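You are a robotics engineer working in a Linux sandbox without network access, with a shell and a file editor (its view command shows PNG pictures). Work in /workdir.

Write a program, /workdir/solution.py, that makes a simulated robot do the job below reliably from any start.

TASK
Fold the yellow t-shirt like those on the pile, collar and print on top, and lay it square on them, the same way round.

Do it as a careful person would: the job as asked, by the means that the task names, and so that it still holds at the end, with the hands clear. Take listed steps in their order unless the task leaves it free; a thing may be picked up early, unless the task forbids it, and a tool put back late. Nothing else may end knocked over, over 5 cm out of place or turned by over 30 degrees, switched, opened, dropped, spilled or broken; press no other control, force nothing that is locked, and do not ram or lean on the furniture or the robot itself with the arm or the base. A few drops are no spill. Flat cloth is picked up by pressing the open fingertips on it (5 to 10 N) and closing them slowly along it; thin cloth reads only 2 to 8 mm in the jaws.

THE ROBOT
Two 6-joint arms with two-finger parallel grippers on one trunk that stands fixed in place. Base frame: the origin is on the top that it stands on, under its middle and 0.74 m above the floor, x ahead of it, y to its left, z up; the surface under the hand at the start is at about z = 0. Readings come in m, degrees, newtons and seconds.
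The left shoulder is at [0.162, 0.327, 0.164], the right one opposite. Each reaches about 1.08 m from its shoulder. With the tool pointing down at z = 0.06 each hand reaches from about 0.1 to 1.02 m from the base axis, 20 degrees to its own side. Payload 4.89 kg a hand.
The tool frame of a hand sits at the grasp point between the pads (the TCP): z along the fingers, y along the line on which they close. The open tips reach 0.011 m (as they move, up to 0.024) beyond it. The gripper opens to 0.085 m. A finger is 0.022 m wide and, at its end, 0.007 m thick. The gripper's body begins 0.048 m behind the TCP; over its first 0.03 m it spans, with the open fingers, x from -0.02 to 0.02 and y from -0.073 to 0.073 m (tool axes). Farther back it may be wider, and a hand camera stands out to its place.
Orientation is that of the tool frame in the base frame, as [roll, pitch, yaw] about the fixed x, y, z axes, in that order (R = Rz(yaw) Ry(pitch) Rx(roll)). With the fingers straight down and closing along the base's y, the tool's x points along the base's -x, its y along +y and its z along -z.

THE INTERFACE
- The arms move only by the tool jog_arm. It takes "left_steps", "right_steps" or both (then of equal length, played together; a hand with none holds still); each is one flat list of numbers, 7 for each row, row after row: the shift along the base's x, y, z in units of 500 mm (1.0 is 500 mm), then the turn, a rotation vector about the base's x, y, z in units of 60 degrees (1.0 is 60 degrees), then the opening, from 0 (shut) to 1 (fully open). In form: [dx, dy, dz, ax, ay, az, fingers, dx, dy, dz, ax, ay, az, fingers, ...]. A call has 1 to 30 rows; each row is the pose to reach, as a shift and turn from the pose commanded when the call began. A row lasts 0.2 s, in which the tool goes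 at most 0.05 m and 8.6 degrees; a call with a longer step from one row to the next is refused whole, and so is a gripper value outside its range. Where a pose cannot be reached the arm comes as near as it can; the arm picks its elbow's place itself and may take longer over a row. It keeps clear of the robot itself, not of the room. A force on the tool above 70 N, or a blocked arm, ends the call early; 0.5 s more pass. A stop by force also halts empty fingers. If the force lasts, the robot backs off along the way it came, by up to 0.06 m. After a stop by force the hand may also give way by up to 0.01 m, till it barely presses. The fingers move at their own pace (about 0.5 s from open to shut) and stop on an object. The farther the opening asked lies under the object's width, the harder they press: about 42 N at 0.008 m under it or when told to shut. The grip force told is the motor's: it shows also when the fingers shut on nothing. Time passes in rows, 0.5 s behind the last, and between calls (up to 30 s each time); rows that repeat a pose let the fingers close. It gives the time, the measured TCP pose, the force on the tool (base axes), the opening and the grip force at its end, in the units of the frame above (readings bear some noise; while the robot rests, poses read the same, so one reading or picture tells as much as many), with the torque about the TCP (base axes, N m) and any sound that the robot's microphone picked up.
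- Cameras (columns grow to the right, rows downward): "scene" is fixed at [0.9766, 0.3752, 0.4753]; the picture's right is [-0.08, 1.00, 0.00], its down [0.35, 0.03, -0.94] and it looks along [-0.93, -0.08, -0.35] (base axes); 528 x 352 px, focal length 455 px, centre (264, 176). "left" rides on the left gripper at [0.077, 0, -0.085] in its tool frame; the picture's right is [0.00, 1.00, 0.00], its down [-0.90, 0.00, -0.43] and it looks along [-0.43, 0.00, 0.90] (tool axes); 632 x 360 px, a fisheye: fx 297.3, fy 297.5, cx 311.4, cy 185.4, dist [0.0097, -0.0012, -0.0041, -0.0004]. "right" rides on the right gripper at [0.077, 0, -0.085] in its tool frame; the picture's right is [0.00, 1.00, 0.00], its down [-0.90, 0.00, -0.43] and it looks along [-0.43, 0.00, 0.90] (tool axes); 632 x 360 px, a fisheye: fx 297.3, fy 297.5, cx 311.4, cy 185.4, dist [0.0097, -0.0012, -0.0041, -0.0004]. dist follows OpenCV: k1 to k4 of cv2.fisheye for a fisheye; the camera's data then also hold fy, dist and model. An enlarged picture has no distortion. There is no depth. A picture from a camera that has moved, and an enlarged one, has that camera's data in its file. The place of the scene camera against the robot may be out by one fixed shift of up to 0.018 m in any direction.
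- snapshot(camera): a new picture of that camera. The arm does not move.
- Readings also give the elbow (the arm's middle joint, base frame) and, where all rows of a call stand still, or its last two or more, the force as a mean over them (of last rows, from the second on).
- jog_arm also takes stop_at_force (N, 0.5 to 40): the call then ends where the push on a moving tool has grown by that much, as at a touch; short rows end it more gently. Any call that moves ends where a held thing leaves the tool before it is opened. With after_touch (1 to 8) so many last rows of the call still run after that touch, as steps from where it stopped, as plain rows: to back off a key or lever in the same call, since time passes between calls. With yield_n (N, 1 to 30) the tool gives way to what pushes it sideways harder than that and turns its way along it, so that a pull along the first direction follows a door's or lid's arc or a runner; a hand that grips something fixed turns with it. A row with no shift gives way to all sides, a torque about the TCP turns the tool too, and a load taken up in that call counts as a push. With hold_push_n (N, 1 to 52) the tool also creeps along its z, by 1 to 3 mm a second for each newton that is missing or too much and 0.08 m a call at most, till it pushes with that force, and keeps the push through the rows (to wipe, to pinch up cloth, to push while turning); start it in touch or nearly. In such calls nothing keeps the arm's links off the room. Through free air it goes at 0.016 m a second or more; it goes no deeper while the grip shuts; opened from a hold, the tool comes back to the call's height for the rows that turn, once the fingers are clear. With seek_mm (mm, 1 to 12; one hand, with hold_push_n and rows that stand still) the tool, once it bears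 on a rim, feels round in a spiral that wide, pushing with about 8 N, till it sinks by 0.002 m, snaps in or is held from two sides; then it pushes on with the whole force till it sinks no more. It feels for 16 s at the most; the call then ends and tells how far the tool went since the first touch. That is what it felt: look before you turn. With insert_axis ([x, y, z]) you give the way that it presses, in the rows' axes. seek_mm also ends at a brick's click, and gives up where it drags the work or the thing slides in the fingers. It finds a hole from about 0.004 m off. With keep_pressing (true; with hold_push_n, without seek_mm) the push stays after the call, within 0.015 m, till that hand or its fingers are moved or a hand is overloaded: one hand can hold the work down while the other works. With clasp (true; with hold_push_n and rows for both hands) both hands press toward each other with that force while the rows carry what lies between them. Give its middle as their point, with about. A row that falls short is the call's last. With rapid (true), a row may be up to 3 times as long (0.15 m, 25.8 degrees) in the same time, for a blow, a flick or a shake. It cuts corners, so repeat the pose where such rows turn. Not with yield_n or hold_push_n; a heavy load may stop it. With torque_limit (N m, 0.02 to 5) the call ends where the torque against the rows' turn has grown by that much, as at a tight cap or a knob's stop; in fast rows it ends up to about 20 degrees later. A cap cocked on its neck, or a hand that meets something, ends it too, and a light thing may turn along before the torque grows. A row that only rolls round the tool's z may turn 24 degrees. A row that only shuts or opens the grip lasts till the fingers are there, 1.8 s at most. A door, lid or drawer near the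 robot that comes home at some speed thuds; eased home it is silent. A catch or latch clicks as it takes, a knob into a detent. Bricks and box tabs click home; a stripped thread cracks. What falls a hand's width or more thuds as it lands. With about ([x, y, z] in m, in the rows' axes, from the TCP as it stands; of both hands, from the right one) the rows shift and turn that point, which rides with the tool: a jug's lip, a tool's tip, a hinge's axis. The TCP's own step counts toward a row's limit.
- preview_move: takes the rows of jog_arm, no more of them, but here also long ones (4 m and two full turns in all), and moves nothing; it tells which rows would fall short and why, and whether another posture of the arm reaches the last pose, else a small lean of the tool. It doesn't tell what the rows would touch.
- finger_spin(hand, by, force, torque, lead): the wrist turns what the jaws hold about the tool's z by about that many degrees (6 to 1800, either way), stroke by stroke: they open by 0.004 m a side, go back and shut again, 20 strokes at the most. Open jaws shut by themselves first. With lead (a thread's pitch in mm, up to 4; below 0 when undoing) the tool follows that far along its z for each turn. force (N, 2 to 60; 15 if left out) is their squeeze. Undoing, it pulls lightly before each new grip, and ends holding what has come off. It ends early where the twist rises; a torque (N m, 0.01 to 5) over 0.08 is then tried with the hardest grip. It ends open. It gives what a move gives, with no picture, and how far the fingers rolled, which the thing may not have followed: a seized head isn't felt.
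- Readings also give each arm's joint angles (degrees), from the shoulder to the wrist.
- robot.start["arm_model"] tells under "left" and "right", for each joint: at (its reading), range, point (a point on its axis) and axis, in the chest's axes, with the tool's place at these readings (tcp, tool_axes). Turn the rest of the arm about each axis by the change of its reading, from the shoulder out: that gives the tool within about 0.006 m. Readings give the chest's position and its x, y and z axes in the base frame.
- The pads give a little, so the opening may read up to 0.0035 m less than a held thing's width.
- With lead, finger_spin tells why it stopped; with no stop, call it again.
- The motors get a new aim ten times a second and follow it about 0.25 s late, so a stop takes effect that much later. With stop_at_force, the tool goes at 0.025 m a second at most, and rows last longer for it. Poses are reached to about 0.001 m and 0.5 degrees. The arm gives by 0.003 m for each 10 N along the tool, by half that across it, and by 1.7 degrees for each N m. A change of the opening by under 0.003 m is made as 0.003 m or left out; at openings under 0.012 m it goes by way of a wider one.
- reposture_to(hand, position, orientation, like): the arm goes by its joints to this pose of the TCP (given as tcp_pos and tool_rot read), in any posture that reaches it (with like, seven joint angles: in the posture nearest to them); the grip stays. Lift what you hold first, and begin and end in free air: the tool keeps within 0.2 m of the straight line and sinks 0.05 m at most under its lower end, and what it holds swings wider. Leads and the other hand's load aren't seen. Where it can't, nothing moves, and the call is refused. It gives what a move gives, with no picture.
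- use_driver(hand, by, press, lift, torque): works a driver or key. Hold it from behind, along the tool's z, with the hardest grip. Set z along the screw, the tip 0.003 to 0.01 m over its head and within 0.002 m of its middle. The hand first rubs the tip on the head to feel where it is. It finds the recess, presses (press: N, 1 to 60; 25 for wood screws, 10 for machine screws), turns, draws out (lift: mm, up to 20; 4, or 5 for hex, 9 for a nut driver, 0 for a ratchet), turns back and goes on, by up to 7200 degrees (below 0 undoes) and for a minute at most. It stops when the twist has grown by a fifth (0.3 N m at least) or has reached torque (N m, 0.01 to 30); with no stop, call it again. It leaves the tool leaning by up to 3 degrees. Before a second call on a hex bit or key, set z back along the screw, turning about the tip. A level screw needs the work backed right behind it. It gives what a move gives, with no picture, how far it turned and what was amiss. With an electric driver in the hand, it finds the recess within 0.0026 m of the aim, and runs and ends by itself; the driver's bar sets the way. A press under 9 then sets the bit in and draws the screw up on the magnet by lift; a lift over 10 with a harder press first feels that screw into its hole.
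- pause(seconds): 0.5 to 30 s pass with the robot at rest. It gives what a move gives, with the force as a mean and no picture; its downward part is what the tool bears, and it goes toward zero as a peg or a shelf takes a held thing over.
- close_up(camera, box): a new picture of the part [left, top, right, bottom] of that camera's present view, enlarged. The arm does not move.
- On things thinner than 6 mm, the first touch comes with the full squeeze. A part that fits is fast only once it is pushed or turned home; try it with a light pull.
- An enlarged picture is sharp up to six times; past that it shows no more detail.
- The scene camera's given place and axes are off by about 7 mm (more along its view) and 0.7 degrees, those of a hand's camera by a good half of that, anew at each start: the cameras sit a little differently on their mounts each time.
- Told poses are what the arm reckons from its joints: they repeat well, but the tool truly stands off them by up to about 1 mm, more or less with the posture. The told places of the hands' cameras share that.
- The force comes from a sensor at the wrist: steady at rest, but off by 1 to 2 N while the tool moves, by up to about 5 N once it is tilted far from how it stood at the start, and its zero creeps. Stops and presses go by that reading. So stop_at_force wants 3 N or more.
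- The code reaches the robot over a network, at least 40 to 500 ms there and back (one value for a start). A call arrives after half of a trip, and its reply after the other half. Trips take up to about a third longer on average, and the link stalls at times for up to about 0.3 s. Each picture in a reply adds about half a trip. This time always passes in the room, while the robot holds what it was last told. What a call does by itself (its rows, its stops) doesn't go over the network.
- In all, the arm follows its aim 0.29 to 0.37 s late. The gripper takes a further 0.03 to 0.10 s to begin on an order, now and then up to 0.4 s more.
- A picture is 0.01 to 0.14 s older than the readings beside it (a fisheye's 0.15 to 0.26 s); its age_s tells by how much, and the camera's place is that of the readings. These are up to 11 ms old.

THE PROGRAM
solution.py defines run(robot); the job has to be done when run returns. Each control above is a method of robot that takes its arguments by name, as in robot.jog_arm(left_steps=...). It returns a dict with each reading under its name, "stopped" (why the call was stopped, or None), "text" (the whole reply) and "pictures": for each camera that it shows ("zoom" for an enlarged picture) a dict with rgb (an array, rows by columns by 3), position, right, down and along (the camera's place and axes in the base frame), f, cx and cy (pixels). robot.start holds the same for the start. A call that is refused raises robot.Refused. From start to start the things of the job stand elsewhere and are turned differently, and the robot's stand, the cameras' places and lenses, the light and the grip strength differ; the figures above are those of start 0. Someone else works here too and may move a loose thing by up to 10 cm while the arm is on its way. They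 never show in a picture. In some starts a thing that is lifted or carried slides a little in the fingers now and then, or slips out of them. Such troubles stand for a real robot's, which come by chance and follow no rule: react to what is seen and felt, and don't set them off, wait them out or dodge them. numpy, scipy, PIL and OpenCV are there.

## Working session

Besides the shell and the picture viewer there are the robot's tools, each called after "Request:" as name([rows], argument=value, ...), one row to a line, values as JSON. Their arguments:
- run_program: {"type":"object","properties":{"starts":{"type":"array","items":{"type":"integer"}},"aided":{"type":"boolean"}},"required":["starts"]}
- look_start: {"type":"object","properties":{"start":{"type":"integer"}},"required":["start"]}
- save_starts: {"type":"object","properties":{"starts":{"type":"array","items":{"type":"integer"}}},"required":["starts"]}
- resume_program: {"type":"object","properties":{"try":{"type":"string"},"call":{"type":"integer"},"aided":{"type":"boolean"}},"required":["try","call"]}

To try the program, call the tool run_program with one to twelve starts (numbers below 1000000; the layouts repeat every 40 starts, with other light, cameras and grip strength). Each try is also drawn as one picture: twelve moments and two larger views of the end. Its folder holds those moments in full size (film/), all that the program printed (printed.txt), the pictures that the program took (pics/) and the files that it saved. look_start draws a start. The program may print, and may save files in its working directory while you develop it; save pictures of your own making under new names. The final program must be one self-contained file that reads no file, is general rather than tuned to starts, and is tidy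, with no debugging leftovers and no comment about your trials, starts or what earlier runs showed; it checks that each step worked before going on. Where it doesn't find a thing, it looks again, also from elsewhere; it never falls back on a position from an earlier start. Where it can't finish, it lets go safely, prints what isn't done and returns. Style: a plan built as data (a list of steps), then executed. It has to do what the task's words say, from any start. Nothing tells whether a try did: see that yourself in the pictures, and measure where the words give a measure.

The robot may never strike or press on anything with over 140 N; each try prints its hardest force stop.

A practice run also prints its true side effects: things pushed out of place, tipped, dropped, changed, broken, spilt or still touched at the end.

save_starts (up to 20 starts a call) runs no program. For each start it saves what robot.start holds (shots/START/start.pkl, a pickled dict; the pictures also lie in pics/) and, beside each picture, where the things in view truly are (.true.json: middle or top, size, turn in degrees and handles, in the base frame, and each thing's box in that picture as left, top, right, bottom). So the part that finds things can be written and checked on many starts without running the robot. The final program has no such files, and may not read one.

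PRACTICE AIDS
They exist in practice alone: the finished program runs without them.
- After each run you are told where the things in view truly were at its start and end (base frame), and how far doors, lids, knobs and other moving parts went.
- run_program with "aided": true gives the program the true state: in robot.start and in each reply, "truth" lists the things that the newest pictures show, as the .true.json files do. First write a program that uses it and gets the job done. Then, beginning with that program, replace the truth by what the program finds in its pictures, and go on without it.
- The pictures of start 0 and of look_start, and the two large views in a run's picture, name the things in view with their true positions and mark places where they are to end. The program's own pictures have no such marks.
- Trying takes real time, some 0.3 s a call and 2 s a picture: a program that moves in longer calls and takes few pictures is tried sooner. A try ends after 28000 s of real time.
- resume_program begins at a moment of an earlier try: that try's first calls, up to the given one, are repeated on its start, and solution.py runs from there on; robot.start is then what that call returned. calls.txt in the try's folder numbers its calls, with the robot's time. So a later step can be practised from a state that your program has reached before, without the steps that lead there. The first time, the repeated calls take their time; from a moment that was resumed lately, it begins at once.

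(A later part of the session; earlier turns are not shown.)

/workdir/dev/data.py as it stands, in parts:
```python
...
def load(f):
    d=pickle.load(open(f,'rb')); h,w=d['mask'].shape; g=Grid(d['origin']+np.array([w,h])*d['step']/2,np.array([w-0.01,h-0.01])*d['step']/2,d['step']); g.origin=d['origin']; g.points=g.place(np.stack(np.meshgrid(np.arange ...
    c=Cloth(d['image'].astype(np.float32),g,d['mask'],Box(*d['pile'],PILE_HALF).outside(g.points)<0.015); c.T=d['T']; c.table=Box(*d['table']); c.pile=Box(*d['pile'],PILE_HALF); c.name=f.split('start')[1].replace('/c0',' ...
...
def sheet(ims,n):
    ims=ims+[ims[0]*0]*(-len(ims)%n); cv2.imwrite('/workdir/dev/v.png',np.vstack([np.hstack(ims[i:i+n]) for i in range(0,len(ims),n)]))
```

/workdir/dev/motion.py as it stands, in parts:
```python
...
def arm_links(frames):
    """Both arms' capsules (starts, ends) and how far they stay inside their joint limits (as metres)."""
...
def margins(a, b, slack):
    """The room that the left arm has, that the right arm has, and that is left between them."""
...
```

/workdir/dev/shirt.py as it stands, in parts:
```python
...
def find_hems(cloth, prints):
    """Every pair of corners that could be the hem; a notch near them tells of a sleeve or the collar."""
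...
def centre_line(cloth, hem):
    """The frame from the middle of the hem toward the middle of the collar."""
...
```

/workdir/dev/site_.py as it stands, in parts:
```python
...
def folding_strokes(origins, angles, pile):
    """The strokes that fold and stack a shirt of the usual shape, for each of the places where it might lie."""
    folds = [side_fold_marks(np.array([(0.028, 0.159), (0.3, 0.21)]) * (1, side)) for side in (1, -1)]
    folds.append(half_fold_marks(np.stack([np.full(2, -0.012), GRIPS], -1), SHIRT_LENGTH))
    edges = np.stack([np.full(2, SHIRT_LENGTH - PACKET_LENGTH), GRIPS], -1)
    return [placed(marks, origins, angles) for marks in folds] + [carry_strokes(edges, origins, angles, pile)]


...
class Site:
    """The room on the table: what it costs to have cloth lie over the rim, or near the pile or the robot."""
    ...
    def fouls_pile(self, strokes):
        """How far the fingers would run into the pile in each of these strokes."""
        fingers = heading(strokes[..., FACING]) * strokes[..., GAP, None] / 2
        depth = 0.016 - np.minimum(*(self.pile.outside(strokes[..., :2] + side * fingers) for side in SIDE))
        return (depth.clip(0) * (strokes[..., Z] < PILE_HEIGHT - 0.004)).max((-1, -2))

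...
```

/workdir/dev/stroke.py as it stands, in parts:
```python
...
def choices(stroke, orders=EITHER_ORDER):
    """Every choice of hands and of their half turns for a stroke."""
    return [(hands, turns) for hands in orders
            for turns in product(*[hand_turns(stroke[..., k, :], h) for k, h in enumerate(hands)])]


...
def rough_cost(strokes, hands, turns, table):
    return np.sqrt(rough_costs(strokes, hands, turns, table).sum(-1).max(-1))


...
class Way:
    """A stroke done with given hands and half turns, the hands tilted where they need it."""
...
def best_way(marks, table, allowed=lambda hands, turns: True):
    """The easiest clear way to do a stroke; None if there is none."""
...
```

```bash
cd /workdir; for s in 722 762; do echo == $s; grep -v "^  \[" runs/039_start$s/log.txt | sed 's/np.float64//g' | cut -c1-130 | grep -v "^fold\|^PILE\|^ \|^hems" | sed 's/ (\[\[.*//' ; done; cd dev; python3 judge.py 039 703: 743: 701: 702: 739: 714: 716: 2>&1 | tail -8
```

```text
== 722
survey [0.102 0.014] 45.0 [0.428 0.147] 143.731
LOOK 1 t 14.0 area 0.035 pile [0.428 0.147] 143.731
site [0.155 0.23 ] -75.0 8.41
lay unravel (1, 0) span 0.296 [0.14 0.23] -67.5 flip True cost 10.689 pick 0.0 way 1.692
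LOOK 2 t 77.4 area 0.097 pile [0.427 0.147] 144.02
lay open (0, 1) span 0.191 [ 0.305 -0.13 ] 112.5 flip False cost 7.678 pick 0.672 way 0.554
LOOK 3 t 114.4 area 0.104 pile [0.428 0.147] 143.32
lay untwist (1, 0) span 0.402 [ 0.095 -0.025] -45.0 flip True cost 3.996 pick 1.974 way 1.495
LOOK 4 t 154.1 area 0.132 pile [0.427 0.147] 142.105
BLOCKED a pinch took no cloth
LOOK 5 t 175.7 area 0.131 pile [0.427 0.147] 141.362
lay unravel (0, 1) span 0.438 [0.335 0.26 ] -37.5 flip True cost 9.054 pick 0.159 way 0.731
LOOK 6 t 207.8 area 0.037 pile [0.427 0.147] 141.362
lay unravel (0, 1) span 0.505 [0.305 0.215] -45.0 flip False cost 8.659 pick 0.0 way 0.751
LOOK 7 t 241.4 area 0.028 pile [0.427 0.147] 141.362
lay unravel (1, 0) span 0.295 [0.14 0.23] -67.5 flip True cost 10.692 pick 0.041 way 1.675
LOOK 8 t 283.6 area 0.098 pile [0.427 0.147] 141.362
lay open (1, 0) span 0.288 [0.155 0.23 ] -75.0 flip False cost 9.18 pick 3.236 way 1.889
LOOK 9 t 328.4 area 0.101 pile [0.426 0.16 ] 144.57
lay open (0, 1) span 0.288 [0.155 0.2  ] -60.0 flip False cost 8.602 pick 0.383 way 2.809
LOOK 10 t 359.5 area 0.097 pile [0.419 0.164] 140.504
site [ 0.11  -0.265] 67.5 14.258
BLOCKED a grip lost the cloth
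LOOK 11 t 421.3 area 0.024 pile [0.419 0.163] 141.588
lay unravel (1, 0) span 0.268 [ 0.365 -0.13 ] 127.5 flip False cost 10.995 pick 0.116 way 1.115
LOOK 12 t 461.8 area 0.045 pile [0.418 0.163] 141.89
lay unravel (0, 1) span 0.306 [ 0.335 -0.16 ] 120.0 flip False cost 11.759 pick 0.0 way 0.976
LOOK 13 t 497.8 area 0.067 pile [0.419 0.164] 141.349
lay unravel (0, 1) span 0.45 [ 0.095 -0.01 ] -37.5 flip False cost 7.982 pick 0.518 way 0.847
LOOK 14 t 537.0 area 0.092 pile [0.418 0.163] 141.726
lay unravel (0, 1) span 0.449 [ 0.095 -0.01 ] -37.5 flip False cost 7.974 pick 0.061 way 0.832
Could not spread the shirt out on its face: the shirt does not lie flat.
LOOK 15 t 568.4 area 0.096 pile [0.418 0.163] 141.947
lay unravel (0, 1) span 0.429 [ 0.08  -0.025] -30.0 flip True cost 8.967 pick 0.478 way 1.782
LOOK 16 t 606.5 area 0.114 pile [0.418 0.163] 142.525
lay open (1, 0) span 0.288 [0.155 0.245] -67.5 flip False cost 10.121 pick 0.126 way 1.349
Traceback (most recent call last):
RuntimeError: time cap
== 762
survey [0.099 0.014] 45.0 [0.427 0.145] 141.126
LOOK 1 t 15.7 area 0.035 pile [0.427 0.145] 141.126
site [0.155 0.23 ] -75.0 8.289
lay unravel (1, 0) span 0.29 [0.14 0.23] -67.5 flip True cost 10.823 pick 0.0 way 1.753
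LOOK 2 t 81.5 area 0.098 pile [0.426 0.143] 142.003
lay unravel (0, 1) span 0.45 [ 0.47 -0.04] 135.0 flip True cost 9.982 pick 0.124 way 1.174
SHORT ['left hand out of reach, approached as far as the arm can: row 2 (row 2: the arm would meet the other arm; short by 0.022 m
LOOK 3 t 122.5 area 0.048 pile [0.426 0.143] 142.003
lay open (0, 1) span 0.288 [0.155 0.2  ] -60.0 flip False cost 8.559 pick 0.085 way 2.809
LOOK 4 t 162.5 area 0.088 pile [0.427 0.145] 141.31
lay open (0, 1) span 0.312 [0.155 0.245] -67.5 flip True cost 9.886 pick 1.277 way 2.114
LOOK 5 t 203.2 area 0.102 pile [0.426 0.145] 141.706
lay turn (1, 0) span 0.292 [ 0.095 -0.025] -37.5 flip False cost 2.062 pick 1.145 way 0.148
LOOK 6 t 238.7 area 0.07 pile [0.427 0.143] 141.198
lay fold (1, 0) span 0.292 [0.155 0.23 ] -75.0 flip True cost 13.794 pick 0.007 way 1.813
LOOK 7 t 276.4 area 0.11 pile [0.426 0.155] 142.258
BLOCKED an arm was stopped
LOOK 8 t 299.8 area 0.032 pile [0.427 0.155] 141.422
lay unravel (1, 0) span 0.379 [0.5   0.365] -135.0 flip False cost 10.968 pick 0.0 way 0.697
LOOK 9 t 340.5 area 0.053 pile [0.428 0.155] 141.484
lay unravel (1, 0) span 0.422 [ 0.08  -0.025] -30.0 flip True cost 9.367 pick 0.187 way 1.781
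LOOK 10 t 375.4 area 0.124 pile [0.427 0.155] 141.054
lay open (1, 0) span 0.288 [0.155 0.23 ] -75.0 flip False cost 9.164 pick 0.0 way 1.872
LOOK 11 t 410.5 area 0.127 pile [0.422 0.16 ] 140.74
site [ 0.11  -0.265] 67.5 14.429
lay untwist (1, 0) span 0.332 [0.35  0.065] -127.5 flip True cost 8.579 pick 0.326 way 1.755
LOOK 12 t 471.9 area 0.134 pile [0.423 0.157] 140.37
lay turn (0, 1) span 0.288 [0.275 0.05 ] -112.5 flip True cost 3.164 pick 2.019 way 0.56
LOOK 13 t 502.7 area 0.073 pile [0.426 0.17 ] 142.341
lay fold (1, 0) span 0.288 [ 0.11  -0.265] 67.5 flip False cost 19.363 pick 0.106 way 1.948
LOOK 14 t 539.5 area 0.135 pile [0.425 0.17 ] 142.896
lay fold (1, 0) span 0.288 [ 0.11  -0.265] 67.5 flip False cost 19.051 pick 1.472 way 1.56
Could not spread the shirt out on its face: the shirt does not lie flat.
LOOK 15 t 577.1 area 0.141 pile [0.425 0.17 ] 143.441
lay open (1, 0) span 0.288 [0.155 0.26 ] -75.0 flip False cost 10.048 pick 2.28 way 3.003
LOOK 16 t 624.2 area 0.127 pile [0.424 0.172] 143.008
lay untwist (1, 0) span 0.322 [0.35  0.065] -127.5 flip True cost 7.776 pick 0.199 way 0.76
Traceback (most recent call last):
RuntimeError: time cap
703 past (collar,fold,left,right) cm [-0.1  0.6  0.9  1.4] bulge [0.7 1.1] print (array([ 1. , -0.8]), 1) seen pile off [-0.1  0.3] 1.6
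743 past (collar,fold,left,right) cm [0.2 0.4 1.7 0.3] bulge [0.8 0.6] print (array([0.7, 1.5]), 4) seen pile off [-0.2  0. ] 1.5
701 past (collar,fold,left,right) cm [ 0.4  0.6 -0.3  0.4] bulge [0.5 0.3] print (array([ 1.6, -2. ]), 1) seen pile off [0. 0.] 1.6
Traceback (most recent call last):
  File "/workdir/dev/judge.py", line 16, in <module>
    c,yaw=true_pile(int(s)); seen=next(b for b in (find_pile(q.from_above(M,WIDE_GRID,PILE_TOP),WIDE_GRID,tb,None) for q in P) if b)
    ^^^^^
TypeError: cannot unpack non-iterable NoneType object
```

```bash
cd /workdir/dev; cat > t38.py <<'EOF'
from data import *
for f in ('039_start750/c14','039_start750/c15','039_start762/c14','039_start762/c15','039_start762/c07','038_start642/c11'):
    c=load(f'/workdir/runs/{f}.pkl'); tb=c.table
    H=sorted(find_hems(c,[]),key=lambda h:-h.fit); fr=centre_line(c,H[0])
    s=Site.__new__(Site); s.table,s.pile=tb,c.pile
    out=[]
    for st in folding_strokes(fr.centre[None],np.array([fr.angle]),c.pile):
        st=st[0]; w=best_way(st,tb); 
        if w: out.append((round(float(s.fouls_pile(st)),3),round(float(w.cost),1)))
        else:
            o=sorted((float(rough_cost(st,*ch,tb)),ch) for ch in choices(st))[:3]
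            ws=[Way(st,*ch,tb) for _,ch in o]; b=max(ws,key=lambda w:w.room); m=margins(*arm_links(b.frames))
            out.append((round(float(s.fouls_pile(st)),3),None,[round(r,1) for r,_ in o],round(float(b.room),3),np.unravel_index(m.argmin(),m.shape)))
    print(f,'fit %.2f w %.3f'%(H[0].fit,H[0].width),fr.centre.round(3),round(fr.angle,1),out,flush=True)
EOF
python3 t38.py | sed 's/np.int64//g'; python3 -c "
import json,glob
for t in json.load(open(glob.glob('/workdir/shots/2/pics/*.true.json')[0]))['things']: print({k:v for k,v in t.items() if k in('name','size','centre','top_z')})"
```

```text
039_start750/c14 fit 0.90 w 0.318 [0.174 0.207] -70.2 [(0.005, 0.0), (0.0, 0.2), (0.0, 1.7), (0.0, 1.0)]
039_start750/c15 fit 0.91 w 0.314 [0.173 0.216] -71.2 [(0.005, 0.1), (0.0, 0.1), (0.0, 1.9), (0.0, 1.0)]
039_start762/c14 fit 0.91 w 0.298 [ 0.117 -0.28 ] 70.3 [(0.0, None, [4.0, 4.2, 5.8], -0.015, ((1), (0))), (0.0, 0.1), (0.0, None, [4.3, 4.3, 4.3], -0.006, ((3), (1))), (0.0, 1.3)]
039_start762/c15 fit 0.92 w 0.316 [ 0.107 -0.285] 67.4 [(0.0, None, [3.5, 4.1, 4.7], -0.013, ((1), (0))), (0.0, 0.3), (0.0, None, [4.0, 4.0, 4.0], -0.0, ((3), (0))), (0.0, 1.3)]
039_start762/c07 fit 0.82 w 0.218 [ 0.215 -0.138] 91.4 [(0.0, 1.3), (0.106, 0.0), (0.0, 4.2), (0.0, 1.2)]
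038_start642/c11 fit 0.93 w 0.317 [0.154 0.235] -69.4 [(0.029, 0.1), (0.0, 0.2), (0.0, 2.6), (0.0, 0.9)]
{'name': 'yellow painting t-shirt', 'centre': [0.221, -0.051, 0.026], 'top_z': 0.073}
{'name': 'folded yellow t-shirt', 'centre': [0.425, 0.147, 0.031], 'size': [0.189, 0.229, 0.021]}
{'name': 'folded yellow t-shirt', 'centre': [0.427, 0.152, 0.01], 'size': [0.189, 0.229, 0.021]}
```

View /workdir/runs/039_start750/film.png

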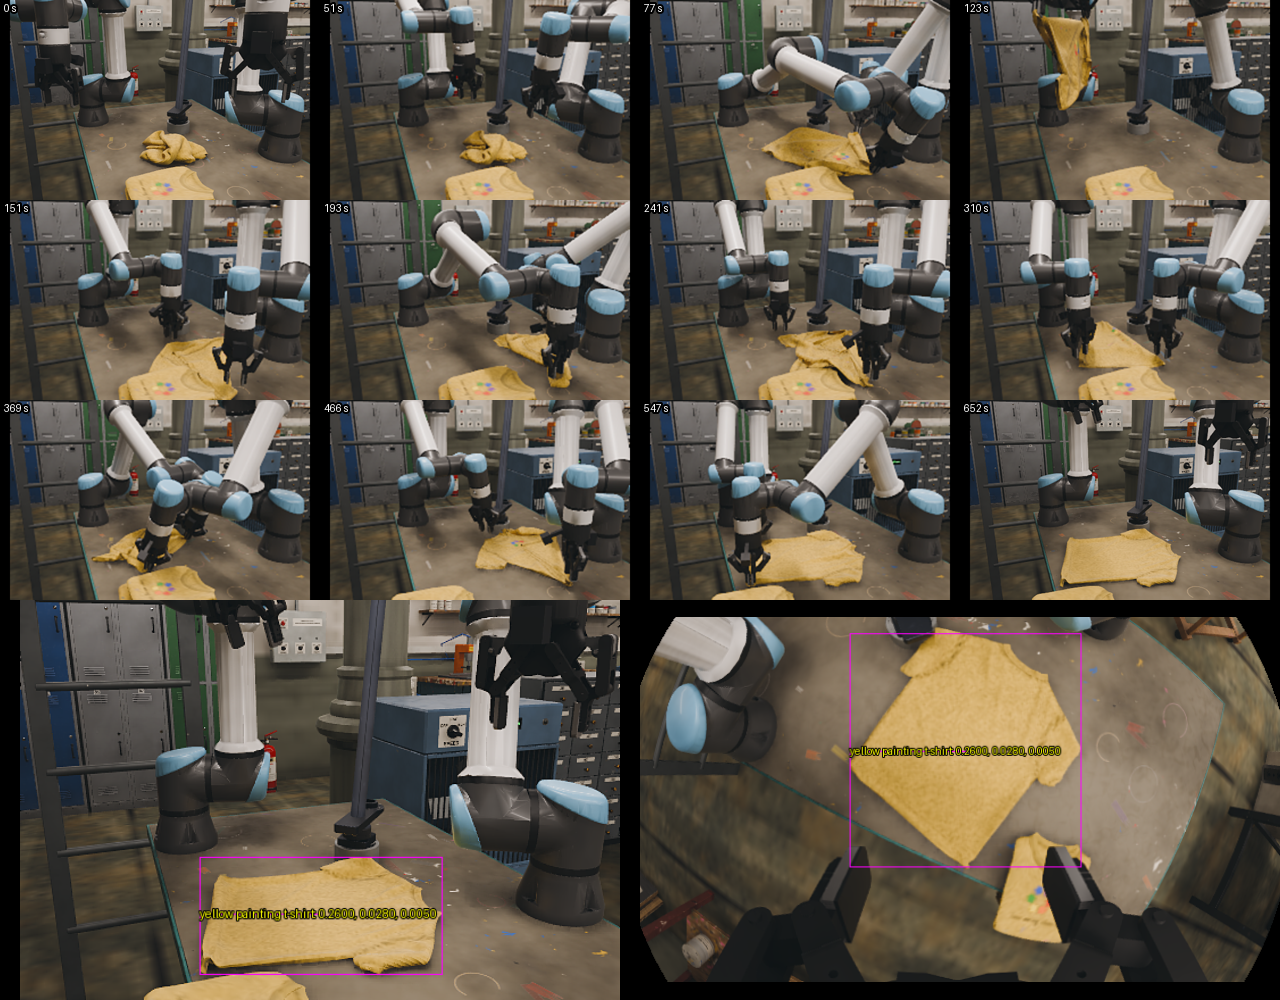

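```bash
cd /workdir; sed -n '/^LOOK 9 /,/^LOOK 11 /p' runs/039_start750/log.txt | cut -c1-200; ls runs/039_start750/pics | tail -22 | tr '\n' ' '; cd dev; cat > t39.py <<'EOF'
from data import *
import json,glob
fs=sorted(glob.glob('/workdir/runs/039_start750/pics/*t.png'))
print(fs[14:19])
sheet([cv2.imread(f) for f in fs[15:21]],3)
EOF
python3 t39.py
```

```text
LOOK 9 t 377.1 area 0.068 pile [0.47  0.149] 135.512 ([[0.11, 0.063, 0.02], [0.352, 0.025, 0.02]], 0.46, 0.05)
hems [(np.float64(0.47), np.float64(0.99), np.float64(0.307)), (np.float64(0.27), np.float64(0.68), np.float64(0.314))] False
  [1963s t=391.0] l:[0.089, 0.071, 0.063] F[-0.5, -0.5, 1.0] w0.0332 g0.1 r:[0.376, -0.176, 0.065] F[0.3, -0.1, 0.3] w0.0332 g0.1 
  [1976s t=393.8] l:[0.103, 0.06, 0.028] F[-2.0, 1.6, 11.2] w0.0036 g28.0 r:[0.367, -0.163, 0.027] F[1.1, -1.6, 6.3] w0.0021 g23.7 
  [2007s t=399.0] l:[0.25, 0.112, 0.554] F[-0.8, -1.2, 0.0] w0.0036 g27.1 r:[0.25, -0.233, 0.554] F[-0.2, 0.3, -0.5] w0.0017 g22.0 
  [2025s t=403.7] l:[0.25, 0.198, 0.554] F[0.0, -2.8, 0.5] w0.0036 g27.2 r:[0.25, -0.32, 0.554] F[-0.4, 1.1, 0.1] w0.0017 g22.5 
lay unravel (1, 0) span 0.52 [0.335 0.305] -22.5 flip False cost 12.64 pick 0.542 way 1.23
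  [2049s t=409.0] l:[0.816, 0.379, 0.506] F[-2.1, -1.9, 0.7] w0.0036 g26.6 r:[0.619, -0.09, 0.504] F[-0.3, 1.3, 0.6] w0.0017 g22.7 
  [2074s t=413.3] l:[0.44, 0.54, 0.032] F[-1.4, -1.3, -0.1] w0.0036 g26.8 r:[0.242, 0.056, 0.034] F[1.2, 0.7, 0.4] w0.0017 g22.1 
  [2083s t=415.8] l:[0.402, 0.553, 0.157] F[-1.3, 0.4, -0.1] w0.0239 g0.1 r:[0.209, 0.07, 0.154] F[0.4, 0.2, -1.2] w0.0235 g0.1 
  [2086s t=419.7] l:[0.454, 0.231, 0.52] F[0.6, -2.1, 0.7] w0.0848 g0.0 r:[0.087, -0.719, 0.42] F[0.9, 0.4, 0.6] w0.0853 g0.2 
LOOK 10 t 419.7 area 0.049 pile [0.47  0.149] 135.512 ([[0.456, 0.526, 0.009], [0.507, 0.278, 0.046]], 0.62, 0.059)
hems [(np.float64(0.62), np.float64(0.46), np.float64(0.305)), (np.float64(0.39), np.float64(0.14), np.float64(0.214))] False
  [2097s t=427.8] l:[0.434, 0.473, 0.153] F[0.6, -1.2, 0.0] w0.038 g0.0 r:[0.333, 0.117, 0.15] F[-1.0, -0.9, 0.2] w0.0384 g0.1 
  [2101s t=429.6] l:[0.442, 0.519, 0.063] F[0.2, -0.6, 0.4] w0.0332 g0.0 r:[0.331, 0.194, 0.064] F[-1.2, -0.2, 4.0] w0.0332 g0.2 
  [2121s t=432.3] l:[0.445, 0.504, 0.027] F[-0.6, 1.5, 8.7] w0.0027 g19.9 r:[0.346, 0.19, 0.027] F[-3.7, 0.5, 12.5] w0.0023 g23.2 
  [2143s t=436.9] l:[0.25, 0.104, 0.554] F[0.0, -0.7, -0.1] w0.0027 g19.8 r:[0.25, -0.225, 0.552] F[0.5, 0.1, -0.2] w0.0023 g22.7 
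  [2153s t=439.6] l:[0.251, 0.134, 0.554] F[0.1, -2.5, 0.2] w0.0027 g20.0 r:[0.249, -0.255, 0.552] F[-0.6, 1.5, -0.8] w0.0023 g23.0 stopped in row 9 (left hand): the force on the tool changed by as mu
lay unravel (0, 1) span 0.377 [0.155 0.305] -75.0 flip False cost 9.236 pick 0.0 way 2.146
  [2172s t=444.6] l:[0.469, -0.141, 0.554] F[-1.9, 1.1, -1.4] w0.0027 g20.1 r:[0.109, -0.246, 0.554] F[1.7, -0.5, -0.2] w0.0023 g22.9 
  [2198s t=450.1] l:[0.341, 0.354, 0.031] F[-1.1, 1.2, -1.5] w0.0027 g20.4 r:[-0.023, 0.241, 0.033] F[0.9, -1.4, 0.0] w0.0023 g22.8 
  [2209s t=452.6] l:[0.339, 0.393, 0.158] F[1.1, 0.7, -1.1] w0.0244 g0.0 r:[-0.031, 0.279, 0.153] F[-0.1, -0.6, -0.4] w0.0239 g0.0 
  [2230s t=458.0] l:[0.42, 0.42, 0.42] F[0.3, -1.1, 0.2] w0.0853 g0.0 r:[0.206, 0.122, 0.52] F[0.5, 0.2, 0.3] w0.0853 g0.1 
LOOK 11 t 458.0 area 0.094 pile [0.47  0.149] 135.512 ([[0.35, 0.341, 0.019], [0.145, 0.152, 0.017]], 0.65, 0.04)
141_zoom.json 141_zoom.png 152_right.json 152_right.png 153_zoom.json 153_zoom.png 164_right.json 164_right.png 165_zoom.json 165_zoom.png 176_right.json 176_right.png 177_zoom.json 177_zoom.png 189_right.json 189_right.png 190_zoom.json 190_zoom.png 200_right.json 200_right.png 201_zoom.json 201_zoom.png ['/workdir/runs/039_start750/pics/077_right.png', '/workdir/runs/039_start750/pics/089_right.png', '/workdir/runs/039_start750/pics/102_right.png', '/workdir/runs/039_start750/pics/115_right.png', '/workdir/runs/039_start750/pics/128_right.png']
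```

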